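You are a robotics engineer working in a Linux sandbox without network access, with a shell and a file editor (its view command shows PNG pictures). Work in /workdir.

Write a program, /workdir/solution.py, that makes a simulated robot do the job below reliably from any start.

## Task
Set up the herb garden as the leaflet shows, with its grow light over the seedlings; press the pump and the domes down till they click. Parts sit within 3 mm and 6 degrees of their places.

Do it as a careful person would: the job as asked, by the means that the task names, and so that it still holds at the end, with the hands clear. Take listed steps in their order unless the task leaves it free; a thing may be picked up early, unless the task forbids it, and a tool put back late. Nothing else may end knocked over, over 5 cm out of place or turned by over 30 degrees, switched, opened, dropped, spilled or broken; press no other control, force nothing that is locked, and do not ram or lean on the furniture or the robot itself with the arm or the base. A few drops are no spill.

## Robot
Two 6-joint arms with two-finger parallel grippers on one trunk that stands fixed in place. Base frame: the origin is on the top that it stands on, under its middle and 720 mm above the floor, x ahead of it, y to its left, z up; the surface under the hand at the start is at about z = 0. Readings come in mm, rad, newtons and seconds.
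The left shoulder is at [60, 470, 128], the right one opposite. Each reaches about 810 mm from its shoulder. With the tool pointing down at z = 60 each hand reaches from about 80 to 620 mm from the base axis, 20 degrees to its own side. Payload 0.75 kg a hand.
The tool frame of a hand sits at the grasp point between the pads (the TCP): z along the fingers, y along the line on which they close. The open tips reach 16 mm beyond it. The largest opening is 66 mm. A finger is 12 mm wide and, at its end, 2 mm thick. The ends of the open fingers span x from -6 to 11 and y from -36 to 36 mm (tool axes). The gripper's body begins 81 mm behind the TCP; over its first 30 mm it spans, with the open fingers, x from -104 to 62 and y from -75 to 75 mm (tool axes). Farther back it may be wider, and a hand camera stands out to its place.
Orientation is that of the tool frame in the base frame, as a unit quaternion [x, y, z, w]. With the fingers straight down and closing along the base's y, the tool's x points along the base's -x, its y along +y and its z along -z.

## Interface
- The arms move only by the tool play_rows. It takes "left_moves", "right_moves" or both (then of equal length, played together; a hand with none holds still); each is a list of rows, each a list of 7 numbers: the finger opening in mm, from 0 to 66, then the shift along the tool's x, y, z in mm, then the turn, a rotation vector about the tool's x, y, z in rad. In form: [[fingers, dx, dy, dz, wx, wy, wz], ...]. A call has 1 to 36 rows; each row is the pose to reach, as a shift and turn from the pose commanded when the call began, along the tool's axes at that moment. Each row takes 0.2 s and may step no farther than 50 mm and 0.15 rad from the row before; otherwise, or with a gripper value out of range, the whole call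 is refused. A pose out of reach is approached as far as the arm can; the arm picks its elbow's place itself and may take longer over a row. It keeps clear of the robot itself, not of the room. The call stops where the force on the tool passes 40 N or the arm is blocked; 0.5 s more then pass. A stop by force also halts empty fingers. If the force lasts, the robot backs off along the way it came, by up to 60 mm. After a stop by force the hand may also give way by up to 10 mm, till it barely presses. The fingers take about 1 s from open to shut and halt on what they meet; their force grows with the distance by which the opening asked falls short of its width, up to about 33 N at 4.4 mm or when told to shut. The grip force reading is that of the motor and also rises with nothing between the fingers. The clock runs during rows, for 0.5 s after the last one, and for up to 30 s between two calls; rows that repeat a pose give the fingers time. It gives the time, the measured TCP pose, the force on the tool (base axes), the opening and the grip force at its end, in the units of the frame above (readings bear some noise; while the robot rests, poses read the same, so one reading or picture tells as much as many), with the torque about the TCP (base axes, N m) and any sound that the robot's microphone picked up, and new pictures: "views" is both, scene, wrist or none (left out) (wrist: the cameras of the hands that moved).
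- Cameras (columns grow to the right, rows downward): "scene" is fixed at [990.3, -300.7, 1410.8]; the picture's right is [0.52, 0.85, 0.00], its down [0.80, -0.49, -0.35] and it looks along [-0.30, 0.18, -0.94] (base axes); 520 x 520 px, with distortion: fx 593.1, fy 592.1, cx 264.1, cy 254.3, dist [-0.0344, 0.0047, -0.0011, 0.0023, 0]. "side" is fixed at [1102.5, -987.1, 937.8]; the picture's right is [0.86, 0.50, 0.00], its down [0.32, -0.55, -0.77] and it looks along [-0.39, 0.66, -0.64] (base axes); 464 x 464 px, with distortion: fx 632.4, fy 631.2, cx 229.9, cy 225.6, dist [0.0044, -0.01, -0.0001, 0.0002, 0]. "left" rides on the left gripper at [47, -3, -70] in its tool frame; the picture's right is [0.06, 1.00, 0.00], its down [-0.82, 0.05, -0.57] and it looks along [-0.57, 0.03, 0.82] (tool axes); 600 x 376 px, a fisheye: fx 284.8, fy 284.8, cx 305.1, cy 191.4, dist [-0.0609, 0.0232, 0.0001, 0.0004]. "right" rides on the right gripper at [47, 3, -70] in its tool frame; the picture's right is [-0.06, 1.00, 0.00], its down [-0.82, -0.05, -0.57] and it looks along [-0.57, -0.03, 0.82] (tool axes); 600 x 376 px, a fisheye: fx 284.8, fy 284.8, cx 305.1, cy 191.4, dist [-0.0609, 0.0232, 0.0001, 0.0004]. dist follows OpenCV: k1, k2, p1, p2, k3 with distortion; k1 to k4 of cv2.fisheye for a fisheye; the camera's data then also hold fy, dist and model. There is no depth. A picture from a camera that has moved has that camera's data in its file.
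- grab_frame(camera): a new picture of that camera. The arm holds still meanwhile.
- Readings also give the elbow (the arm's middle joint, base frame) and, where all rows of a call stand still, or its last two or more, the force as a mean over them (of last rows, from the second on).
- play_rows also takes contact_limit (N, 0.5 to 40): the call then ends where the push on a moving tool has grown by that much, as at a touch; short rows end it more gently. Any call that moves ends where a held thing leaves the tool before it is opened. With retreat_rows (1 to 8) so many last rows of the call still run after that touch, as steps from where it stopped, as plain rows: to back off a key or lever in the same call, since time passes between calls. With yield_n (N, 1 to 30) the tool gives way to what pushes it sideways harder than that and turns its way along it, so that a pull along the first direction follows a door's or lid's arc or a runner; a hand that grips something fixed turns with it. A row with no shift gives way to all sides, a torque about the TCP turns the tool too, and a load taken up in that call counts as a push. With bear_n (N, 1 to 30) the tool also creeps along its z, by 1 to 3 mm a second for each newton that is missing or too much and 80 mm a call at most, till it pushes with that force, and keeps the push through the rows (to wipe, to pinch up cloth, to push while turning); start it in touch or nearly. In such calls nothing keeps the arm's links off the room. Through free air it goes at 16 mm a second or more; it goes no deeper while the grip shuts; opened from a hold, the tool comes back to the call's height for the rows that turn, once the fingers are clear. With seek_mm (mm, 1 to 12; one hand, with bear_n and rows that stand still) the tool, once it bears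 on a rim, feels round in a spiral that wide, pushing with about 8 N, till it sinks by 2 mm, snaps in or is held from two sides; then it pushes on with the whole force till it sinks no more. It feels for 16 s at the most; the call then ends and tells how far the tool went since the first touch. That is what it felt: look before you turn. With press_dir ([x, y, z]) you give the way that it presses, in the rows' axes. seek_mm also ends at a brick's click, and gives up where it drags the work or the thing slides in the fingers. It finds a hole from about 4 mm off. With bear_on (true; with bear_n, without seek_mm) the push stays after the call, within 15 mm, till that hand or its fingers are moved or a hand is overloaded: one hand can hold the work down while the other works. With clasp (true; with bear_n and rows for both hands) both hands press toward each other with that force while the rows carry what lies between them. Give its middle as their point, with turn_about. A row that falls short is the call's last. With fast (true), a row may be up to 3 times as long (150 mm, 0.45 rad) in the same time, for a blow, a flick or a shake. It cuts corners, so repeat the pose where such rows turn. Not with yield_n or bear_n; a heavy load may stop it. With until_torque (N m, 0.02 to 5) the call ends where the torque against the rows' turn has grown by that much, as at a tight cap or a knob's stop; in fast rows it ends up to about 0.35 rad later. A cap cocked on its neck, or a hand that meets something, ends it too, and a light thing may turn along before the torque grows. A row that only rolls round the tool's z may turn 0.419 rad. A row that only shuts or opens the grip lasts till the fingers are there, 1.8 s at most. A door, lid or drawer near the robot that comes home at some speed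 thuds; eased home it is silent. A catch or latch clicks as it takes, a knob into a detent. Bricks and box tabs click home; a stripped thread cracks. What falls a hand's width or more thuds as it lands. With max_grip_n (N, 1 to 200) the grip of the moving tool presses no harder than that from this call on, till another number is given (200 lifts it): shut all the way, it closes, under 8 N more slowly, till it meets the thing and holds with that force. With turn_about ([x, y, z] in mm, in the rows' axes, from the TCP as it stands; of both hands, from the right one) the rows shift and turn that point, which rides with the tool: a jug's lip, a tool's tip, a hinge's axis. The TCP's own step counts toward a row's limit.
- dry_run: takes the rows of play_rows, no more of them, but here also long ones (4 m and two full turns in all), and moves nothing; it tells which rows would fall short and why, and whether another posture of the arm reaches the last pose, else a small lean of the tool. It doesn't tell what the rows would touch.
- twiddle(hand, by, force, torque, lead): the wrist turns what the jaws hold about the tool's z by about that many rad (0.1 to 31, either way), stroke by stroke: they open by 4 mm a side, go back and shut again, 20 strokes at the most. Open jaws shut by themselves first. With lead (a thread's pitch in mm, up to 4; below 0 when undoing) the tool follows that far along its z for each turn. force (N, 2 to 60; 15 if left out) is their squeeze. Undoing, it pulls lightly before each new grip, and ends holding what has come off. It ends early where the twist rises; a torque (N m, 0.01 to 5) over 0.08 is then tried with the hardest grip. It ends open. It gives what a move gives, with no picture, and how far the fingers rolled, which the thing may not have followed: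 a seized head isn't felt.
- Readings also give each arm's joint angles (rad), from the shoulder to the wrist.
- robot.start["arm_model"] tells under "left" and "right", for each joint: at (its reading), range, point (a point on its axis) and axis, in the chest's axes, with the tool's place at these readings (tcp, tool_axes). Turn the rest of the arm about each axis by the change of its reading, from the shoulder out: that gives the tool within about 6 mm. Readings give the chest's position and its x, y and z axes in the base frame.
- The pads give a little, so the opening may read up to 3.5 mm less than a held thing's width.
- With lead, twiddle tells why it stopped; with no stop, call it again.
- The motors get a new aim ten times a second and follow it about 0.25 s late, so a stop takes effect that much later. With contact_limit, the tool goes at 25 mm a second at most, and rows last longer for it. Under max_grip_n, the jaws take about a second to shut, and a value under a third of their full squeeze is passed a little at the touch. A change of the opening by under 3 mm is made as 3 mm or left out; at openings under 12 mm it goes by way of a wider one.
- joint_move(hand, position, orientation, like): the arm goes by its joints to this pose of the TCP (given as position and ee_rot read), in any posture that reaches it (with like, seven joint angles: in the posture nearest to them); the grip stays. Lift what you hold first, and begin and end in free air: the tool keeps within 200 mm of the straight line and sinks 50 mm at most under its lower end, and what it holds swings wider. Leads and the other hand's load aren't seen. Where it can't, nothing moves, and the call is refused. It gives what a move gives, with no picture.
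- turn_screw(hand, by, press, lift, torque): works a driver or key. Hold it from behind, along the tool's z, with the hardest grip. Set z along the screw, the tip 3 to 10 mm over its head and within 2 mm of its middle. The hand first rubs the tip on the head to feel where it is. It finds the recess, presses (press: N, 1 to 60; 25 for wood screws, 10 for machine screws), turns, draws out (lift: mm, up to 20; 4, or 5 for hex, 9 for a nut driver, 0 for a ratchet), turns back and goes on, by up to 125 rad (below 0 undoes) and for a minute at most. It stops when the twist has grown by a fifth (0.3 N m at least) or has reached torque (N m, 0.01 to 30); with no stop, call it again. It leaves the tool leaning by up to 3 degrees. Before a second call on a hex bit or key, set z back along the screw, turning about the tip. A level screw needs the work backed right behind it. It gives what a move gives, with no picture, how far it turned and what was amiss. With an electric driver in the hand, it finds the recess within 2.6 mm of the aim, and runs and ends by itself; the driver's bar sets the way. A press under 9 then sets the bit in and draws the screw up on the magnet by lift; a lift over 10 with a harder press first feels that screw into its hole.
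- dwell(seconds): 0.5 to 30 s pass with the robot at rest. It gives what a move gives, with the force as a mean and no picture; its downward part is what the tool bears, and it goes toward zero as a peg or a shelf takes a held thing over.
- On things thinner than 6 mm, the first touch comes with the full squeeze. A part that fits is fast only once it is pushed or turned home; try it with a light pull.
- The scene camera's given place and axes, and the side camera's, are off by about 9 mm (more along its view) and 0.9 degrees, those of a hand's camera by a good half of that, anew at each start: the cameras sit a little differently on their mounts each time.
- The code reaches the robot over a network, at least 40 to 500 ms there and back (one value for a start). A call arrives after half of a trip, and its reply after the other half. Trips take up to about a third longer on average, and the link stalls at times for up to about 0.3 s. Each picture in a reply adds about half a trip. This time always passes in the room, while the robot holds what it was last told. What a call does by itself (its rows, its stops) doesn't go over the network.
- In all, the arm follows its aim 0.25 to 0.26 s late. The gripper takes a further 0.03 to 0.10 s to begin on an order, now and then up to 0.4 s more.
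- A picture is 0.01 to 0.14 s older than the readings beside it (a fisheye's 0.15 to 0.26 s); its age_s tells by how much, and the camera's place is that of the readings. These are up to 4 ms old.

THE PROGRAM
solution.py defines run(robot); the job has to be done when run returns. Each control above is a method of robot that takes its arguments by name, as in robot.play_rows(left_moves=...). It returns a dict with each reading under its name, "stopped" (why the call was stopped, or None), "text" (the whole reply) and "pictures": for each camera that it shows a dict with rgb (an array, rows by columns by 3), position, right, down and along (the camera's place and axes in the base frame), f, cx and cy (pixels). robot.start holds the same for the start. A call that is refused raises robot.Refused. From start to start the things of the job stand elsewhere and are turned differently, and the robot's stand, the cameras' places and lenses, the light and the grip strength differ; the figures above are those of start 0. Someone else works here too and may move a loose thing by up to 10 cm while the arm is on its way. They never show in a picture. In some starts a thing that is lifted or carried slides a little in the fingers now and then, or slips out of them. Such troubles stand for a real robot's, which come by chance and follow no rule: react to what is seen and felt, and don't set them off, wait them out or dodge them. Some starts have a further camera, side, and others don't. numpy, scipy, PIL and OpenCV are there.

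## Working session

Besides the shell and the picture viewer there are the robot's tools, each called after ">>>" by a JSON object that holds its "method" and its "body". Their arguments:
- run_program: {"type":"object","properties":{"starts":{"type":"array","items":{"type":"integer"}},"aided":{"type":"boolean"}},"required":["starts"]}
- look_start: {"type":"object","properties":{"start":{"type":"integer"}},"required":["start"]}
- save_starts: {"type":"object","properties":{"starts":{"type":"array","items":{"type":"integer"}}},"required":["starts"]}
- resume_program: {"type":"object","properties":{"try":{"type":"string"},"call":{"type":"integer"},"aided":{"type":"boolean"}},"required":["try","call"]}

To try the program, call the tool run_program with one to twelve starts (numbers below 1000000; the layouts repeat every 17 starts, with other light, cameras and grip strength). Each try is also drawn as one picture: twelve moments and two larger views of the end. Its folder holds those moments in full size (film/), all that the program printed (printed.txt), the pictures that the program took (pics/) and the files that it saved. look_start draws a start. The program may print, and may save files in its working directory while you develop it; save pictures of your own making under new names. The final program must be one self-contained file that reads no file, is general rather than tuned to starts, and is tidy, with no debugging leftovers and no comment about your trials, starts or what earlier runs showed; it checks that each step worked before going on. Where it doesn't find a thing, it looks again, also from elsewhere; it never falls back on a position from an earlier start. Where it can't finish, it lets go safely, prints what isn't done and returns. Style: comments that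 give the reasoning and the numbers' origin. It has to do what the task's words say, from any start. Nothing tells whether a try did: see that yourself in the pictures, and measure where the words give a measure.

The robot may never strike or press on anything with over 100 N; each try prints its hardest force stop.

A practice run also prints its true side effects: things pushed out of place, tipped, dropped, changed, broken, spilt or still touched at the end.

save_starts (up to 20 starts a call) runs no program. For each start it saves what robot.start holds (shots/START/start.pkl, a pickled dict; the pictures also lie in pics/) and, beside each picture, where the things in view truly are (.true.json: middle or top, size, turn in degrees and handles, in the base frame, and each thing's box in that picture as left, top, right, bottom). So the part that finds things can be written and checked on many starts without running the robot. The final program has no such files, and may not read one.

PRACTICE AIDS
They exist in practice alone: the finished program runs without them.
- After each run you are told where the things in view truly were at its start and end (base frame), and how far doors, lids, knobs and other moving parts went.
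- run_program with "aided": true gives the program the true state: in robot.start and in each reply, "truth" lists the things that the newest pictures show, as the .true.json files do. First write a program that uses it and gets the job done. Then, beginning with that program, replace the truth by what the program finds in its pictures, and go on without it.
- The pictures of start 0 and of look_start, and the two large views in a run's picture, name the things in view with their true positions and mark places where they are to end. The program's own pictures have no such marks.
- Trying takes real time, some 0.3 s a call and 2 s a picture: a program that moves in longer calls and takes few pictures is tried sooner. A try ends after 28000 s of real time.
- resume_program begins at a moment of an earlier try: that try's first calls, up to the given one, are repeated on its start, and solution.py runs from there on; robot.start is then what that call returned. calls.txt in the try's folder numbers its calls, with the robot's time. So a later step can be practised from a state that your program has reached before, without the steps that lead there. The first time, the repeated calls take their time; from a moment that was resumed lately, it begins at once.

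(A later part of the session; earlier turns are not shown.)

```bash
cd /workdir; cat src/70_planning.py
```

```text
# ---------------------------------------------------------------- planning

MARGIN = 12.0       # free space round a travelling arm, which cuts corners by some millimetres
BOARD = 8.0         # the boards on which the parts are laid out are this thick
FOREARM_GIRTH = np.linspace(45, 33, 9)  # radii from the elbow to the wrist
SWEEP = np.array([650, 650, 500, 280, 280, 130])       # how far from each joint's axis the arm reaches
CONTACT = np.array([2.5, 0, 10])        # the middle of the pads' ends, in the tool's frame


def strain(q):
    """How awkward postures are: infinite near a joint's limit, a stretched elbow or a straight wrist."""
    bend = q[..., 2] - CRANK
    fine = ((q > JOINT_LOW + 0.12) & (q < JOINT_HIGH - 0.12)).all(-1) & (bend > 0.25) & (q[..., 4] > 0.25) & (np.abs(q[..., 3]) < 2.3)
    return np.where(fine, ramp(bend, 0.6, 0.25) + 0.6 * ramp(q[..., 4], 0.6, 0.25)
                    + 0.15 * np.abs(q[..., 3]) + 0.3 * ramp(np.abs(q[..., 5]), 2, 3), np.inf)


def raised(side, q, height):
    """The posture with the hand so much higher: straight up, or else swung up at the shoulder."""
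    tool = forward(side, q)
    straight = joints_for(side, shifted(tool, height * Z))
    if strain(straight) < 1.2 and np.abs(straight - q).max() < 1:
        return straight
    return q - [0, height / norm((tool[:3, 3] - SHOULDER[side])[:2]), 0, 0, 0, 0]


class Bench:
    """The table with what stands on it, and the two arms."""

    def __init__(self, robot):
        self.robot = robot
        self.arms = {side: Arm(robot, side) for side in SIDES}
        self.things = []
        self.table = 0.0
        self.random = np.random.default_rng(0)

    def other(self, arm):
        return self.arms["left" if arm.side == "right" else "right"]

    def gaps(self, side, postures, opening, obstacles, load=None, floor=None):
        """For each posture, the least free space round the arm and its load (a thing and its pose in the hand)."""
        chains = [chain(side, q) for q in postures]
        tools = np.array([tool for tool, _, _ in chains])
        skin = hand_shape(round(opening)).skin
        spare = np.where(skin[:, 2] < -60, 2.0, 0)       # the gripper's body is known less well than its fingers
        if load:
            skin, spare = np.vstack([skin, apply(load[1], load[0].shape.skin)]), np.r_[spare, np.zeros(len(load[0].shape.skin))]
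        skin = skin @ tools[:, :3, :3].transpose(0, 2, 1) + tools[:, None, :3, 3]
        forearms = np.array([np.linspace(points[2], points[4], 9) for _, points, _ in chains])
        gaps = np.minimum((skin[..., 2] - spare).min(1) - (self.table + BOARD if floor is None else floor), 25)
        for points, thickness, cap in ((skin, spare, 27), (forearms, FOREARM_GIRTH, 70)):
            low, high = points.min(1) - cap, points.max(1) + cap
            for thing in obstacles:
                corners = thing.corners
                near = ((low < corners.max(0)) & (high > corners.min(0))).all(1)
                if near.any():
                    gaps[near] = np.minimum(gaps[near], (thing.distance(points[near], cap) - thickness).min(1))
        if load and load[0].kind in BALANCE:
            in_hand = np.array([local(tool @ load[1], forearm) for tool, forearm in zip(tools, forearms)])
            gaps = np.minimum(gaps, (load[0].shape.distance(in_hand) - FOREARM_GIRTH).min(1))
        return gaps

    def arm_gaps(self, arm, postures):
        obstacles = [thing for thing in self.things if thing is not arm.held] + self.other(arm).pieces()
        return self.gaps(arm.side, postures, arm.opening, obstacles, arm.held and (arm.held, arm.in_hand))

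    def route(self, arm, goal):
        """A free path to a posture, or None. Low and plain ways come first, so that what slips does not fall far."""
        side, start, known = arm.side, arm.q, {}
        ends = list(zip((start, goal), self.arm_gaps(arm, [start, goal])))

        def rows(way):
            path = []
            for a, b in itertools.pairwise(way):
                key = a.tobytes() + b.tobytes()
                if key not in known:
                    known[key] = self.stretch(arm, a, b, ends)
                if known[key] is None:
                    return None
                path += known[key]
            return path

        for a, b in sorted(itertools.product((0, 30, 60, 100, 150, 210), repeat=2), key=lambda pair: sum(pair) + 0.3 * max(pair)):
            path = rows([start, raised(side, start, a), raised(side, goal, b), goal])
            if path is not None:
                return path
        # Else a tree of random steps grows from either end, till the two see each other.
        trees = [[[start]], [[goal]]]
        for step in range(500):
            tree, other = trees[step % 2], trees[1 - step % 2]
            way = tree[int(len(tree) * self.random.random() ** 0.5)]
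            if self.random.random() < 4 / (step / 10 + 5):
                tool = forward(side, way[-1])
                new = joints_for(side, shifted(tool, self.random.uniform(0, 90) * Z - self.random.uniform(0, 120) * tool[:3, 2]))
            else:
                new = way[-1] + self.random.random() * (0.5 * (other[-1][-1] - way[-1]) + self.random.normal(0, [0.3, 0.3, 0.4, 0.6, 0.5, 0.8]))
            if np.isinf(strain(new)) or rows([way[-1], new]) is None:
                continue
            tree.append(way + [new])
            nearest = min(other, key=lambda branch: np.abs(branch[-1] - new) @ SWEEP)
            if rows([new, nearest[-1]]) is not None:
                way = (tree[-1] + nearest[::-1])[::-1 if step % 2 else 1]
                for i in range(len(way) - 2, 0, -1):
                    if rows([way[i - 1], way[i + 1]]) is not None:
                        del way[i]
                return rows(way)
        return None

    def stretch(self, arm, a, b, ends):
        """The rows from one posture to another, shorter where space is tight; None if they aren't free."""
        sweep = np.abs(b - a) @ SWEEP * (1.5 if arm.held and arm.held.kind in BALANCE else 1)
        if sweep < 0.5:
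            return []
        shares = np.linspace(0, 1, int(sweep / 30) + 3)
        postures = a + np.outer(shares, b - a)
        tools = np.array([forward(arm.side, q) for q in postures])
        places = tools[:, :3, 3]
        # Near its ends a path need be no freer than they are.
        wanted = np.min([np.minimum(gap - 2 + 0.05 * norm(places - forward(arm.side, q)[:3, 3]), MARGIN) for q, gap in ends], 0)
        gaps = np.zeros(len(postures))
        for chunk in (np.s_[2::4], np.s_[0::4], np.s_[1::2]):       # most ways fail at the first few postures
            gaps[chunk] = self.arm_gaps(arm, postures[chunk])
            if (gaps[chunk] < wanted[chunk]).any():
                return None
        turns = norm(np.diff(tools[:, :3, :3], axis=0).reshape(-1, 9)) / np.sqrt(2)
        rows = np.maximum(norm(np.diff(places, axis=0)) / np.clip(1.6 * gaps[1:], 12, 38), turns / 0.125)
        rows = np.r_[0, np.cumsum(rows)]
        return [a + share * (b - a) for share in np.interp(np.linspace(0, rows[-1], int(rows[-1]) + 2)[1:], rows, shares)] + [b]

    def vantages(self, arm, subject, points, distance, earlier, steep):
        """Postures, best first, from which the camera sees a subject's points, and not as in the earlier views."""
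        target = points.mean(0)
        toward = target - SHOULDER[arm.side]
        angles = self.random.uniform([-1.4, -0.4, -np.pi], [1.4, 1.5, np.pi], (700, 3)) + [np.arctan2(toward[1], toward[0]), 0, 0]
        tools = np.tile(np.eye(4), (len(angles), 1, 1))
        tools[:, :3, :3] = Rotation.from_euler("ZYZ", angles * [1, -1, 1] + [0, np.pi, 0]).as_matrix()
        sights = tools[:, :3, :3] @ arm.camera[:3, :3] @ unit([0, -0.3, 1])     # the fingers fill the picture's lower half
        stretch = 1 + 0.6 * self.random.random(len(angles)) ** 2
        eyes = target - sights * distance * stretch[:, None]
        tools[:, :3, 3] = eyes - tools[:, :3, :3] @ arm.camera[:3, 3]
        postures = joints_for(arm.side, tools)
        costs = 0.3 * strain(postures) + 0.25 * np.abs(postures - arm.q).max(1) + 1.5 * stretch + (angle_between(sights, -Z) - steep) ** 2
        for view in earlier:
            costs += 2 * ramp(angle_between(sights, target - view.place), 1.1, 0)
        blinds = [thing for thing in self.things + self.other(arm).pieces() if thing not in (subject, arm.held) and thing.kind != "unknown"]
        order = np.argsort(costs)[:min(200, np.isfinite(costs).sum())]
        costs = [costs[i] + 3 * hidden(eyes[i], points, blinds + [Thing(arm.held.kind, tools[i] @ arm.in_hand)] if arm.held else blinds).mean()
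                 for i in order]
        for i in order[np.argsort(costs)]:
            if self.arm_gaps(arm, postures[i:i + 1])[0] > MARGIN + 2:
                yield postures[i]


def opening_for(width):
    return min(OPEN, width + 16)


@functools.cache
def grasps_of(kind):
    """Every tool pose (in the part's frame) in which the hand can close on the part, with width and cost."""
    shape, found = SHAPES[kind], []
    leans = np.arange(0, 140, 7.5) if kind in ROUND else np.arange(-180, 180, 15 if kind == "light" else 7.5)
    for (site, closing, width, depth, cost), lean, flip in itertools.product(GRIPS[kind], leans * DEG, (1, -1)):
        along = turn(closing * lean) @ (X if closing[2] else -Z)
        axes = np.c_[np.cross(flip * closing, along), flip * closing, along]
        grasp = pose(site - axes @ [CONTACT[0], 0, 16 - depth], axes)
        shut, wide = hand_shape(round(width + 1)).skin, hand_shape(round(opening_for(width))).skin
        gaps = [shape.distance(apply(grasp, shut)) + np.where(shut[:, 2] < -60, -5, 1),
                shape.distance(apply(grasp, wide)) - 1, shape.distance(apply(grasp, wide - 20 * Z)) - 1]
        if min(map(np.min, gaps)) > 0:
            found.append((grasp, width, cost + (0 if kind == "light" else 0.5 * lean ** 2)))
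    return tuple(map(np.array, zip(*found)))


def twins_of(kind):
    """The turns about a part's upright axis that leave it the same."""
    count = 24 if kind in ROUND else 2 if kind == "pump" else 1
    return np.array([pose(axes=rot_z(2 * np.pi * k / count)) for k in range(count)])


def lift_for(kind, grasp, width):
    """How far above its place a part has to be let go, for the fingers' sake."""
    if kind not in GUARD:
        return 0.0
    return max(0.0, GUARD[kind] + 3 - apply(grasp, hand_shape(round(width), False).corners)[:, 2].min())


BACK = 35.0         # a hand comes at a part from this far back, and leaves the same way
BACKED = pose(-BACK * Z)
LIFT = 25.0
PLAY = 9.0          # by so much the fingers open in the garden, where there is little room


class Station:
    """A pose of a part, and what it costs to hold it there with each arm, grasp and twin (an entry). The
    costs begin as those of the postures; the room round the hand is checked only for those that get chosen."""

    def __init__(self, bench, part, frame, grasps, final=False):
        self.bench, self.part, self.pose, self.final = bench, part, frame, final
        self.grasps, self.widths, self.own_costs = grasps
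        self.rise = GATES[part.kind][0] if final else LIFT
        self.tools = frame @ twins_of(part.kind)[None] @ self.grasps[:, None]
        lifts = np.array([lift_for(part.kind, *pair) if final else 0 for pair in zip(self.grasps, self.widths)])[:, None]
        up = self.tools + pose(self.rise * Z) - np.eye(4)
        self.tools[..., 2, 3] += lifts
        self.floor = min(apply(frame, part.shape.corners)[:, 2].min() + 1, bench.table + BOARD)
        # In the garden the hand leaves upward, unless the light's bar is in the way.
        away = up if final and part.kind != "light" else self.tools @ BACKED
        self.postures = np.array([joints_for(side, np.array([self.tools, away, up])) for side in SIDES])
        self.costs = strain(self.postures).max(1) + self.own_costs[:, None] + (lifts / 22) ** 2
        self.costs[np.abs(self.postures - self.postures[:, :1]).max((1, 4)) > 0.9] = np.inf
        self.costs += 0.3 * (1 + self.tools[..., 2, 2]) + turning_load(part.kind, frame, self.tools)
        self.costs[:, self.tools[..., 2, 3] - 50 * self.tools[..., 2, 2] < self.floor + 20] = np.inf
        self.checked = np.zeros(self.costs.shape, bool)

    def check(self, entry, least=1.0):
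        """Add what the lack of room costs."""
        side, grasp, twin = entry
        self.checked[entry] = True
        obstacles = [thing for thing in self.bench.things if thing is not self.part]
        tool, width, gap = self.tools[grasp, twin], self.widths[grasp], np.inf
        openings = (min(OPEN, width + PLAY) if self.final else opening_for(width), width)
        for end, opening in zip(self.postures[side, 1:, grasp, twin], openings):
            if gap > least:
                path = joints_for(SIDES[side], np.array([tool, *line(tool, forward(SIDES[side], end), 24)]))
                gap = min(gap, self.bench.gaps(SIDES[side], path, opening, obstacles, floor=self.floor).min())
        self.costs[entry] += 1.2 * ramp(gap, 9, 1) if gap > least else np.inf

    def best(self, side, grasp):
        return side, grasp, int(self.costs[side, grasp].argmin())

    def choose(self, side):
        """The best entry for an arm and the first grasp, or None. What was planned with may have come out
        a little differently, so the room may be less than a plan asks for."""
        for _ in range(self.costs.shape[2] + 1):
            entry = self.best(SIDES.index(side), 0)
            if np.isinf(self.costs[entry]):
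                break
            if self.checked[entry]:
                return entry
            self.check(entry, least=-2.0)
        return None


def turning_load(kind, frame, tools):
    """The cost of a long part's weight, which turns it most easily round the line on which the fingers close."""
    if kind not in BALANCE:
        return 0.0
    torque = np.cross(apply(frame, BALANCE[kind]) - (tools[..., :3, 3] + tools[..., :3, :3] @ CONTACT), Z)
    return (np.sum(torque * tools[..., :3, 1], -1) / 60) ** 2 + (norm(torque) / 120) ** 2


LEG = 2.0       # the cost of setting a part down and taking it anew


def cheapest(start, spots, end):
    """The cheapest checked chain of at most three legs: a list of (station, entry, station, entry), and its cost."""
    stations = [start, *spots, end]
    least = np.array([station.costs.min(2).ravel() for station in stations])
    legs = (least[:, None] + least[None]).min(2) + LEG
    for _ in range(2500):
        np.fill_diagonal(legs, 0)
        totals = legs[0, :-1, None] + legs[:-1, :-1] + legs[None, :-1, -1]
        if np.isinf(totals.min()):
            break
        stops = list(dict.fromkeys([0, *np.unravel_index(totals.argmin(), totals.shape), len(stations) - 1]))
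        chain_, unchecked = [], []
        for i, j in itertools.pairwise(stops):
            side, grasp = np.unravel_index((least[i] + least[j]).argmin(), start.costs.shape[:2])
            chain_.append((stations[i], stations[i].best(side, grasp), stations[j], stations[j].best(side, grasp)))
            unchecked += [k_entry for k_entry in ((i, chain_[-1][1]), (j, chain_[-1][3])) if not stations[k_entry[0]].checked[k_entry[1]]]
        if not unchecked:
            return chain_, totals.min()
        # The first and the last station are common to all chains, so what they rule out is ruled out for good.
        k, entry = min(unchecked, key=lambda pair: 0 < pair[0] < len(stations) - 1)
        stations[k].check(entry)
        least[k] = stations[k].costs.min(2).ravel()
        legs[k] = legs[:, k] = (least[k] + least).min(1) + LEG
    return None, np.inf


def spots_for(bench, part, tank, grasps, anywhere):
    """Stations at which a part can be set down. The table is bare along the tank's two sides; anywhere
    else a board's edge may lie under the part, which only flat parts don't mind."""
    obstacles = [thing for thing in bench.things if thing is not part]
    places = apply(tank.pose, [(x, sign * y, 0) for x in (-65, 0, 65) for sign in (1, -1) for y in (105, 130, 155)])
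    if anywhere:
        ends = [thing.centre[1] for thing in bench.things if thing.kind in LEVEL] + [-330, 330]
        places = np.vstack([places, bench.random.uniform([300, min(ends), bench.table], [610, max(ends), bench.table], (150, 3))])
    bare = np.arange(len(places)) < 18
    room = np.min([thing.distance(places + 25 * Z, 90) for thing in obstacles], 0) - 0.05 * np.abs(places[:, 0] - 350) + 40 * bare
    chosen = []
    for i in np.argsort(-room):
        if places[i, 0] < 630 and all(norm(places[i] - places[j]) > (50 if bare[i] else 80) for j in chosen):
            chosen.append(i)
    spots = []
    for i, rest in itertools.product(chosen[:12 if anywhere else 4], RESTS[part.kind][:3 if part.kind == "pump" else 2]):
        upright = abs(rest[2, 2]) > 0.99
        for yaw in [0] if upright and part.kind in ROUND else np.arange(8) * np.pi / (8 if upright and part.kind == "pump" else 4):
            frame = resting(part.kind, rot_z(yaw) @ rest, places[i])
            skin = apply(frame, part.shape.skin)
            if skin[:, 0].max() < 670 and min(thing.distance(skin, 20).min() for thing in obstacles) > MARGIN:
                spots.append(Station(bench, part, frame, grasps))
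                spots[-1].costs += 0.3 * (not upright) + (not bare[i]) * (2 if upright and part.kind in ROUND else 0.5)
    return spots


def plan_for(bench, part, tank, start, end):
    """The first leg of the cheapest way from the start to the end, or None."""
    grasps = start.grasps, start.widths, start.own_costs
    legs, cost = cheapest(start, [], end)
    for anywhere, enough in ((False, 2 * LEG + 1.5), (True, 12)):
        if cost > enough and (part.kind != "light" or anywhere):
            legs, cost = min((legs, cost), cheapest(start, spots_for(bench, part, tank, grasps, anywhere), end), key=lambda plan: plan[1])
    return legs, cost


def hand_over_for(bench, part, start, end):
    """For a part too long to be turned on the table: the cheapest pose in the air at which one hand can
    pass it to the other. Gives the entries at the start and at the end, that pose and the cost."""
    usable = []
    for station in (start, end):
        order = np.array(np.unravel_index(np.argsort(station.costs, None), station.costs.shape)).T
        for entry in order[:min(260, np.isfinite(station.costs).sum())]:
            if not station.checked[tuple(entry)]:
                station.check(tuple(entry))
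        usable.append([entry for entry in map(tuple, order) if station.checked[entry] and np.isfinite(station.costs[entry])][:60])
    if not all(usable):
        return None
    frames = np.tile(np.eye(4), (900, 1, 1))
    frames[:, :3, :3] = Rotation.random(len(frames), rng=bench.random).as_matrix()
    frames[:, :3, 3] = bench.random.uniform([330, -120, 250], [520, 120, 380], (len(frames), 3)) - frames[:, :3, :3] @ part.middle
    costs, postures = [], []
    for station, entries in zip((start, end), usable):
        tools = np.array([frames @ station.grasps[grasp] for _, grasp, _ in entries])
        postures.append(np.array([joints_for(SIDES[entry[0]], np.array([tool, tool @ BACKED]))
                                  for entry, tool in zip(entries, tools)]))
        load = np.array([turning_load(part.kind, frame, tools[:, k]) for k, frame in enumerate(frames)]).T
        travel = np.abs(postures[-1][:, 0] - np.array([station.postures[side, 0, grasp, twin] for side, grasp, twin in entries])[:, None]).sum(-1)
        costs.append(strain(postures[-1]).max(1) + load + 0.06 * np.nan_to_num(travel) + np.array([station.costs[entry] for entry in entries])[:, None])
    pairs = []
    for (i, giver), (j, taker) in itertools.product(*map(enumerate, usable)):
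        if giver[0] != taker[0] and norm(start.grasps[giver[1], :3, 3] - end.grasps[taker[1], :3, 3]) > 55:
            pairs += [(costs[0][i, k] + costs[1][j, k], i, j, k) for k in np.argsort(costs[0][i] + costs[1][j])[:2]]
    obstacles = [thing for thing in bench.things if thing is not part]
    for cost, i, j, k in sorted(pair for pair in pairs if np.isfinite(pair[0]))[:400]:
        giver, taker = usable[0][i], usable[1][j]
        giving = arm_pieces(SIDES[giver[0]], postures[0][i, 0, k], opening_for(start.widths[giver[1]]))
        if (bench.gaps(SIDES[taker[0]], postures[1][j, :, k], opening_for(end.widths[taker[1]]), obstacles + giving).min() > 20
                and bench.gaps(SIDES[giver[0]], postures[0][i, :, k], OPEN, obstacles, (part, inverse(start.grasps[giver[1]]))).min() > 20):
            return giver, taker, frames[k], cost + 2 * LEG
    return None
```

```bash
cd /workdir; cat src/65_search.py src/80_survey.py
```

```text
# ------------------------------------------------------------------ search
# A point inside a thing shows the thing's colour in every picture, while other points do so only
# in some. So the mean likeness over all pictures fills a volume in which the shapes can be sought.

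VOXEL = np.array([5.0, 5.0, 7.0])


@functools.cache
def template(kind, rest):
    """Points in and round a resting thing, with the colour to test and the weight of each."""
    shape, frame = SHAPES[kind], resting(kind, RESTS[kind][rest], np.zeros(3))
    corners = apply(frame, shape.corners)
    low, high = corners.min(0) - [16, 16, -1.5], np.minimum(corners.max(0) + [16, 16, 0], [999, 999, 95])
    points = np.random.default_rng(0).uniform(low, high, (30000, 3))
    own = local(frame, points)
    depths = np.maximum.reduceat(own @ shape.planes[:, :3].T + shape.planes[:, 3], shape.starts, axis=1)
    colours = np.array(shape.colours)[depths.argmin(1)]
    colours[colours == COLOURS.index("metal")] = COLOURS.index("white")      # from above it mirrors the ceiling
    hull = ConvexHull(shape.corners).equations
    inside = depths.min(1) < 0
    outside = (depths.min(1) > 5) & (depths.min(1) < 16) & (((own @ hull[:, :3].T + hull[:, 3]).max(1) > 5) | (kind == "light"))
    if kind == "leaflet":       # only the sheet counts, and its ends tell as much as its long foot
        before = own @ unit([1, 0, LEAFLET_LEAN])
        inside &= before > -10
        outside &= (before > -10) & ((np.abs(own[:, 1]) > 213) | (np.arange(len(own)) % 16 == 0))
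    chosen, weights = [], []
    for colour in np.unique(colours[inside]):
        # A small piece of a rare colour tells more than its size would have it.
        piece = np.flatnonzero(inside & (colours == colour))
        chosen += list(piece[:100])
        weights += [len(piece) ** 0.3 / len(piece[:100])] * len(piece[:100])
    rim = np.flatnonzero(outside)[:130]
    return (points[np.r_[chosen, rim]], colours[np.r_[chosen, rim]],
            np.r_[np.array(weights) / np.sum(weights), np.full(len(rim), -0.8 / len(rim))])


class Volume:
    """How much each colour fills the space over a part of the table."""

    def __init__(self, views, low, high, base):
        self.views, self.base = views, base
        self.low = np.r_[low, base + VOXEL[2] / 2]
        size = np.r_[np.ceil((np.array(high) - low) / VOXEL[:2]), 14].astype(int)
        self.points = (self.low + np.indices(size).reshape(3, -1).T * VOXEL).astype(np.float32)
        filled = np.zeros((len(COLOURS), len(self.points)), np.float32)
        count = np.full(len(self.points), 0.3, np.float32)
        for view in views:
            seen = local(view.pose, self.points)
            index = np.flatnonzero(seen[:, 2] > 0.57 * norm(seen))
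            column, row = np.round(view.pixels_of(seen[index])).astype(int).T
            inside = np.flatnonzero((column >= 0) & (row >= 0) & (column < view.rgb.shape[1]) & (row < view.rgb.shape[0]))
            inside = inside[free_pixels(view)[row[inside], column[inside]] > 0]
            index, tint = index[inside], tints(view)[row[inside], column[inside]]
            weight = np.minimum(300 / norm(seen[index]), 1.3) ** 2
            count[index] += weight
            for k, colour in enumerate(COLOURS[:-1]):
                filled[k, index] += weight * likeness(colour, tint)
        for shoulder in SHOULDER.values():      # the arms' dark feet are no parts
            filled[:, norm(self.points[:, :2] - shoulder[:2]) < 150] = 0
        self.filled = (filled / count).reshape(-1, *size)
        self.filled[COLOURS.index("paper")] **= 4       # so vague a colour counts only where all pictures agree

    def take_out(self, thing):
        """What a known thing explains can't be another."""
        own = local(thing.pose, self.points)
        taken = ((own > thing.low - 5) & (own < thing.high + 5)).all(1)
        if thing.kind != "tank":
            taken[taken] = thing.shape.distance(own[taken]) < 5
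        colours = np.arange(len(COLOURS)) if thing.kind == "leaflet" else np.r_[thing.shape.colours, COLOURS.index("paper")]
        self.filled.reshape(len(COLOURS), -1)[np.unique(colours)[:, None], taken] = 0

    def guesses(self, kind):
        """Poses in which the shape fits best, with their scores, best first."""
        margin = int(Thing(kind, np.eye(4)).radius / VOXEL[0]) + 6
        length, width, height = self.filled.shape[1:]
        padded = {colour: np.pad(self.filled[colour].transpose(2, 0, 1), ((0, 0), (margin,) * 2, (margin,) * 2))
                  for colour in np.unique(template(kind, 0)[1])}
        found = []
        for rest, axes in enumerate(RESTS[kind]):
            points, colours, weights = template(kind, rest)
            turns = 1 if kind in ROUND and abs(axes[2, 2]) > 0.99 else 72 if margin > 20 else 18
            # The leaflet stands with its back to the trunk.
            for yaw in np.arange(-25, 26, 5) * DEG if kind == "leaflet" else np.arange(turns) * 2 * np.pi / turns:
                cells = np.round(points @ rot_z(yaw).T / VOXEL - [0, 0, 0.5]).astype(int) + [margin, margin, 0]
                score = np.zeros((length, width), np.float32)
                for (i, j, k), colour, weight in zip(cells, colours, weights.astype(np.float32)):
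                    score += weight * padded[colour][min(k, height - 1), i:i + length, j:j + width]
                best = np.unravel_index(score.argmax(), score.shape)
                place = np.r_[self.low[:2] + best * VOXEL[:2], self.base]
                found.append((float(score[best]), resting(kind, rot_z(yaw) @ axes, place)))
        return sorted(found, key=lambda guess: -guess[0])


def turn_between(kind, a, b):
    """The angle between two poses of a thing, as far as its symmetry lets it show."""
    if kind in ROUND:
        return angle_between(a[:3, 2], b[:3, 2])
    twins = [b, b @ pose(axes=rot_z(np.pi))] if kind == "pump" else [b]
    return min(norm(twist_to(a, twin)[:3]) for twin in twins)


def best_views(thing, views, scenery, most):
    """The views that show the most of a thing, from the closest."""
    worth = [len(contour(thing.shape, thing.pose, view, screens(thing, view, scenery))[0]) / norm(thing.centre - view.place) for view in views]
    return [views[i] for i in np.argsort(worth)[::-1][:most] if worth[i] > 0]


def presence(thing, views, scenery):
    """How much the pictures show the thing's own colours where it is thought to be; None if they don't show that place."""
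    points, colours, weights = template(thing.kind, 0)
    inside = weights > 0
    points = apply(thing.pose @ inverse(resting(thing.kind, RESTS[thing.kind][0], np.zeros(3))), points[inside])
    colours, weights, shown, total = colours[inside], weights[inside], 0.0, 0.0
    for view in views:
        seen = in_picture(view, points) & (norm(points - view.place) < 450)
        seen[seen] = ~hidden(view.place, points[seen], screens(thing, view, scenery))
        if seen.any():
            tint = sample(tints(view), view.project(points[seen])[None])[0]
            shown += sum((weights[seen] * likeness(COLOURS[colour], tint))[colours[seen] == colour].sum() for colour in set(colours))
            total += weights[seen].sum()
    return shown / total if total > 0.5 else None


def search(kind, volume, scenery):
    """The best candidate for a thing in the volume, fitted to the pictures, or None."""
    guesses = volume.guesses(kind)
    least = max(0.12, 0.65 * guesses[0][0])
    tried, best, best_merit = [], None, 0.0
    for score, frame in sorted(guesses, key=lambda guess: guess[1][2, 2] < 0.99):       # upright is always tried
        twin = any(turn_between(kind, frame, other) < 0.6 and norm(frame[:3, 3] - other[:3, 3]) < 40 for other in tried)
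        if score < least or twin or len(tried) == 7 or (best and best.support > 0.8):
            continue
        tried.append(frame)
        thing = Thing(kind, frame)
        views = best_views(thing, volume.views, scenery, 5)
        tilt = {"tank": 0.3, "leaflet": 0.3, "deck": 4, "light": 3}.get(kind, 12)
        wide = 4 if kind == "leaflet" else 1
        freedom = Freedom([thing], pose(thing.centre), [tilt, tilt, 10, 6 * wide, 6 * wide, 4])
        fit([freedom], views, scenery, np.geomspace(9 * wide, 1.5, 6 + wide), 1.2)
        shown = presence(thing, views, scenery) or 0
        if thing.support > (0.4 if kind == "dome" else 0.5) and shown > 0.4 and thing.support + 0.5 * score > best_merit:
            best, best_merit = thing, thing.support + 0.5 * score
    return best


# ------------------------------------------------------- looking at the table

STOCK = {"tank": 1, "leaflet": 1, "deck": 1, "light": 1, "pot": 3, "pump": 1, "float": 1, "dome": 3, "seedling": 3}
TABLE_LOW, TABLE_HIGH = np.array([150, -660]), np.array([720, 660])     # as far as the arms could work
COARSE, FINE = (8, 6, 4, 3, 2, 1.5, 1.2), (4, 3, 2, 1.5, 1.2)           # how far the rounds of a fit seek

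# Postures of the right arm for the first look round; the left arm mirrors them. They turn every joint
# widely, for the calibration, and keep the hand 170 mm up, over all that lies on the table. Each gives
# waist angle, reach and height of the hand, heading of its lean off the waist, lean and roll.
ROUND_TRIP = [(0, 380, 240, 0, 10, 0), (-5, 520, 200, 0, 25, 0), (-8, 470, 270, 0, 25, 120), (-12, 330, 270, 0, 5, 165),
              (12, 430, 300, 0, 20, 150), (25, 560, 230, 35, 35, 60), (30, 590, 260, 0, 45, 160), (48, 500, 280, 0, 30, 130),
              (45, 600, 260, 0, 55, 0), (35, 430, 220, -40, 15, -50), (42, 520, 210, 0, 10, -100), (20, 500, 190, -55, 30, -150),
              (45, 380, 260, 0, 5, -150), (28, 330, 330, 0, 45, 0), (8, 450, 260, 50, 40, 100), (20, 360, 200, 0, -10, 150),
              (15, 300, 270, 0, -10, 0)]


def round_trip_posture(side, waist, reach, height, heading, lean, roll):
    waist, heading, roll = np.array([waist, heading, roll]) * (DEG if side == "right" else -DEG)
    place = SHOULDER[side] * [1, 1, 0] + [reach * np.cos(waist), reach * np.sin(waist), height]
    return joints_for(side, pose(place, hand_axes(waist + heading, lean * DEG, roll - heading)))


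def right_edge(views, height):
    """The y of the table's right end: the line on which the pictures agree that wood and floor meet."""
    xs, ys = np.r_[170:320:10, 600:680:10], np.arange(-700, -440, 2.0)
    points = np.stack([*np.meshgrid(xs, ys, indexing="ij"), np.full((len(xs), len(ys)), height)], -1)
    steps, counts = np.zeros((len(ys) - 4, 3)), np.full(len(ys) - 4, 20.0)
    for view in views:
        pixels = view.project(points)
        seen = in_picture(view, points) & (sample(free_pixels(view), pixels) > 0) & (norm(points - view.place) < 600)
        tint = sample(tints(view), pixels)
        seen = seen[:, 4:] & seen[:, :-4]
        steps += (np.clip((tint[:, 4:] - tint[:, :-4]) * [1, 1, 0.3], -0.1, 0.1) * seen[..., None]).sum(0)
        counts += seen.sum(0)
    return ys[2 + (norm(steps) / counts).argmax()]


def block(kind, low, high):
    """A space to keep out of."""
    return Thing(kind, np.eye(4), Shape().box(low, high, pitch=500))


def some_points(thing):
    return apply(thing.pose, thing.shape.skin[::len(thing.shape.skin) // 24 + 1])


def borne_out(thing):
    """Whether the last fit found the thing, in the newest picture too. Glass has a faint outline."""
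    return min(thing.support, thing.supports[-1] + 0.1) > (0.33 if thing.kind == "dome" else 0.45)


class Watcher(Bench):
    """Moves the arms through free air, and keeps what is known of the table true."""

    def __init__(self, robot):
        super().__init__(robot)
        self.garden = []        # the tank and the parts that are in it

    @property
    def tank(self):
        return self.garden[0]

    @property
    def scenery(self):
        """What stands still and can be seen."""
        return [thing for thing in self.things if thing.kind in STOCK and not self.holder(thing)]

    def holder(self, part):
        return next((arm for arm in self.arms.values() if arm.held is part), None)

    @contextlib.contextmanager
    def keeping_off(self, blocks):
        self.things += blocks
        try:
            yield
        finally:
            self.things = [thing for thing in self.things if thing not in blocks]

    def go(self, arm, goal):
        if np.isnan(goal).any():
            raise Trouble(f"a place is out of the {arm.side} arm's reach")
        path = self.route(arm, goal)
        if path is None and not self.other(arm).held:
            self.park(self.other(arm))
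            path = self.route(arm, goal)
        if path is None:
            raise Trouble(f"no free way for the {arm.side} arm")
        if path:
            arm.follow(path)

    def park(self, arm):
        """Take an arm out of the other one's way."""
        goal = round_trip_posture(arm.side, 5, 330, 270, 0, 10, np.clip(arm.q[5] / DEG, -120, 120) * (1 if arm.side == "right" else -1))
        if np.abs(goal - arm.q)[:5].max() > 0.05:
            path = self.route(arm, goal)
            if path is None:
                raise Trouble(f"the {arm.side} arm can't get clear")
            arm.follow(path)

    def look(self, arm):
        view = View(arm.side, self.robot.grab_frame(camera=arm.side)["pictures"][arm.side])
        view.q = arm.reading
        view.cover = [Thing("fingers", arm.tool, hand_shape(round(arm.opening), False)), *self.other(arm).pieces()]
        view.cover += [Thing(thing.kind, thing.pose, original=thing) for thing in self.things if self.holder(thing)]
        arm.locate(view)
        return view

    def study(self, arm, subject, points, distance, count, earlier=(), steep=0.6):
        """So many more views of a subject's points, each from a new side, as far as there is a way."""
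        views = list(earlier)
        for _ in range(count):
            for goal in itertools.islice(self.vantages(arm, subject, points, distance, views, steep), 3):
                path = self.route(arm, goal)
                if path:
                    arm.follow(path)
                    views.append(self.look(arm))
                    break
        return views

    def look_round(self, shuffle):
        """Pictures of the whole table from the free hands; with shuffle, from other places than before."""
        views = []
        for arm in self.arms.values():
            if arm.held:
                continue
            for stop in ROUND_TRIP:
                stop = stop + shuffle * self.random.uniform([-6, -40, 0, -15, -12, -25], [6, 40, 30, 15, 8, 25])
                goal = round_trip_posture(arm.side, *stop)
                path = np.isfinite(strain(goal)) and self.arm_gaps(arm, [goal])[0] > MARGIN and self.route(arm, goal)
                if path:
                    arm.follow(path)
                    views.append(self.look(arm))
            self.park(arm)
        return views

    def calibrate(self, views):
        mounts = {side: arm.mount for side, arm in self.arms.items()}
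        errors, unsure = adjust(views, [features(view, free_pixels(view)) for view in views], mounts)
        for side, arm in self.arms.items():
            own = [view for view in views if view.name == side]
            arm.errors, arm.cast = errors[side], colour_cast(own)
            for view in own:
                arm.locate(view)
                view.cache.clear()
        return unsure

    def survey(self):
        """Calibrate the arms and find everything on the table."""
        # Until then the arms keep over a slab as high as the parts, and off the places where leaflet and chair can be.
        self.things = [block("unknown", *corners) for corners in (
            ((150, -700, 0), (720, 700, 125)), ((0, -350, 0), (190, 350, 270)), ((270, -1000, 0), (365, -490, 165)))]
        for arm in self.arms.values():
            self.park(arm)
        views = []
        for attempt in range(3):
            views = views[-34:] + self.look_round(shuffle=attempt > 0)
            self.calibrate(views)
            volume, found = Volume(views, TABLE_LOW, TABLE_HIGH, BOARD / 2), []
            for kind, count in STOCK.items():
                for _ in range(count):
                    thing = search(kind, volume, found)
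                    if thing:
                        found.append(thing)
                        volume.take_out(thing)
            missing = [kind for kind, count in STOCK.items() if sum(thing.kind == kind for thing in found) < count]
            if not missing:
                break
        else:
            raise Trouble("can't find: " + ", ".join(missing))
        self.garden, self.table = found[:1], found[0].pose[2, 3]
        # The back of a chair stands against the table's right end.
        edge = min(right_edge(views, self.table), min(thing.corners[:, 1].min() for thing in found))
        self.things = found + [block("chair", (275, -1100, -50), (362, edge + 8, 165))]

    def refit(self, thing, views, reaches=COARSE):
        """Fit a thing to new pictures, the tank with all that is in it. If they don't bear it out, nothing changes."""
        group = self.garden if thing is self.tank else [thing]
        before = [member.pose for member in group]
        tilt = {"tank": 0.3, "deck": 2, "light": 2}.get(thing.kind, 6)
        lean = np.cross(thing.pose[:3, 2], Z)
        if thing.kind in ROUND and thing.pose[2, 2] > np.cos(5 * DEG):       # what nearly stands upright most likely does
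            thing.pose, tilt = pose(thing.centre) @ pose(axes=turn(lean)) @ pose(-thing.centre) @ thing.pose, 1.5
        fit([Freedom(group, pose(thing.centre), [tilt, tilt, 5, 4, 4, 3])], views, self.scenery, reaches)
        if views and borne_out(thing):
            return True
        for member, frame in zip(group, before):
            member.pose = frame
        return False

    def inspect(self, arm, thing):
        """Measure a thing with the camera of the arm that is to work on it, since the two arms disagree by some
        millimetres. Whatever has gone from its place, there or close by, is sought. Gives the views."""
        views = self.study(arm, thing, some_points(thing), 110 + 0.6 * thing.radius, 2)
        if not self.refit(thing, views):
            views = self.study(arm, thing, some_points(thing), 150 + 0.6 * thing.radius, 1, views)
            if not self.refit(thing, views):
                self.find_again(thing)
                raise Trouble(f"the {thing.kind} was not where it had been")
        for other in self.scenery:
            if other is not thing and other.kind in LEVEL and other not in self.garden and norm(other.centre - thing.centre) < 160 + other.radius:
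                shown = presence(other, views, self.scenery)
                if shown is not None and shown < 0.25:
                    self.find_again(other)
        return views

    def find_again(self, thing):
        """Seek a thing that was moved or has fallen: round its last place, then further off, then all over the table."""
        group = self.garden if thing is self.tank else [thing]
        place, views = np.r_[thing.centre[:2], self.table + 20], []
        self.things = [other for other in self.things if other not in group]
        # Meanwhile the arms keep out of where it may be: 100 mm round, as far as another worker would move it.
        half = (thing.high - thing.low).max() / 2 + 100
        top = self.table + 25 + (max(member.corners[:, 2].max() for member in group) if thing is self.tank else min(thing.high[2], 105))
        try:
            with self.keeping_off([block("unknown", place - [half, half, 20], np.r_[place[:2] + half, top])]):
                for reach in (half + 30, half + 200, 1000):
                    if reach < 1000:
                        arm = min(self.arms.values(), key=lambda arm: norm(SHOULDER[arm.side] - place) + 300 * bool(arm.held))
                        if not self.other(arm).held:
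                            self.park(self.other(arm))
                        ring = place + 0.4 * reach * np.array([X, Y, -X, -Y, 0 * X])
                        views = self.study(arm, thing, ring, 190 + 0.3 * reach, 4, views, steep=0.4)
                    else:
                        views += self.look_round(shuffle=True)
                    for base in (BOARD / 2, RIM)[:1 + (len(self.garden) > 3 and thing is not self.tank)]:
                        volume = Volume(views, np.maximum(place[:2] - reach, TABLE_LOW), np.minimum(place[:2] + reach, TABLE_HIGH), self.table + base)
                        for other in self.scenery:
                            volume.take_out(other)
                        found = search(thing.kind, volume, self.scenery)
                        if found:
                            move = found.pose @ inverse(thing.pose)
                            for member in group:
                                member.pose = move @ member.pose
                            return
        finally:
            self.things += group
        raise Lost(f"can't find the {thing.kind} again")
```

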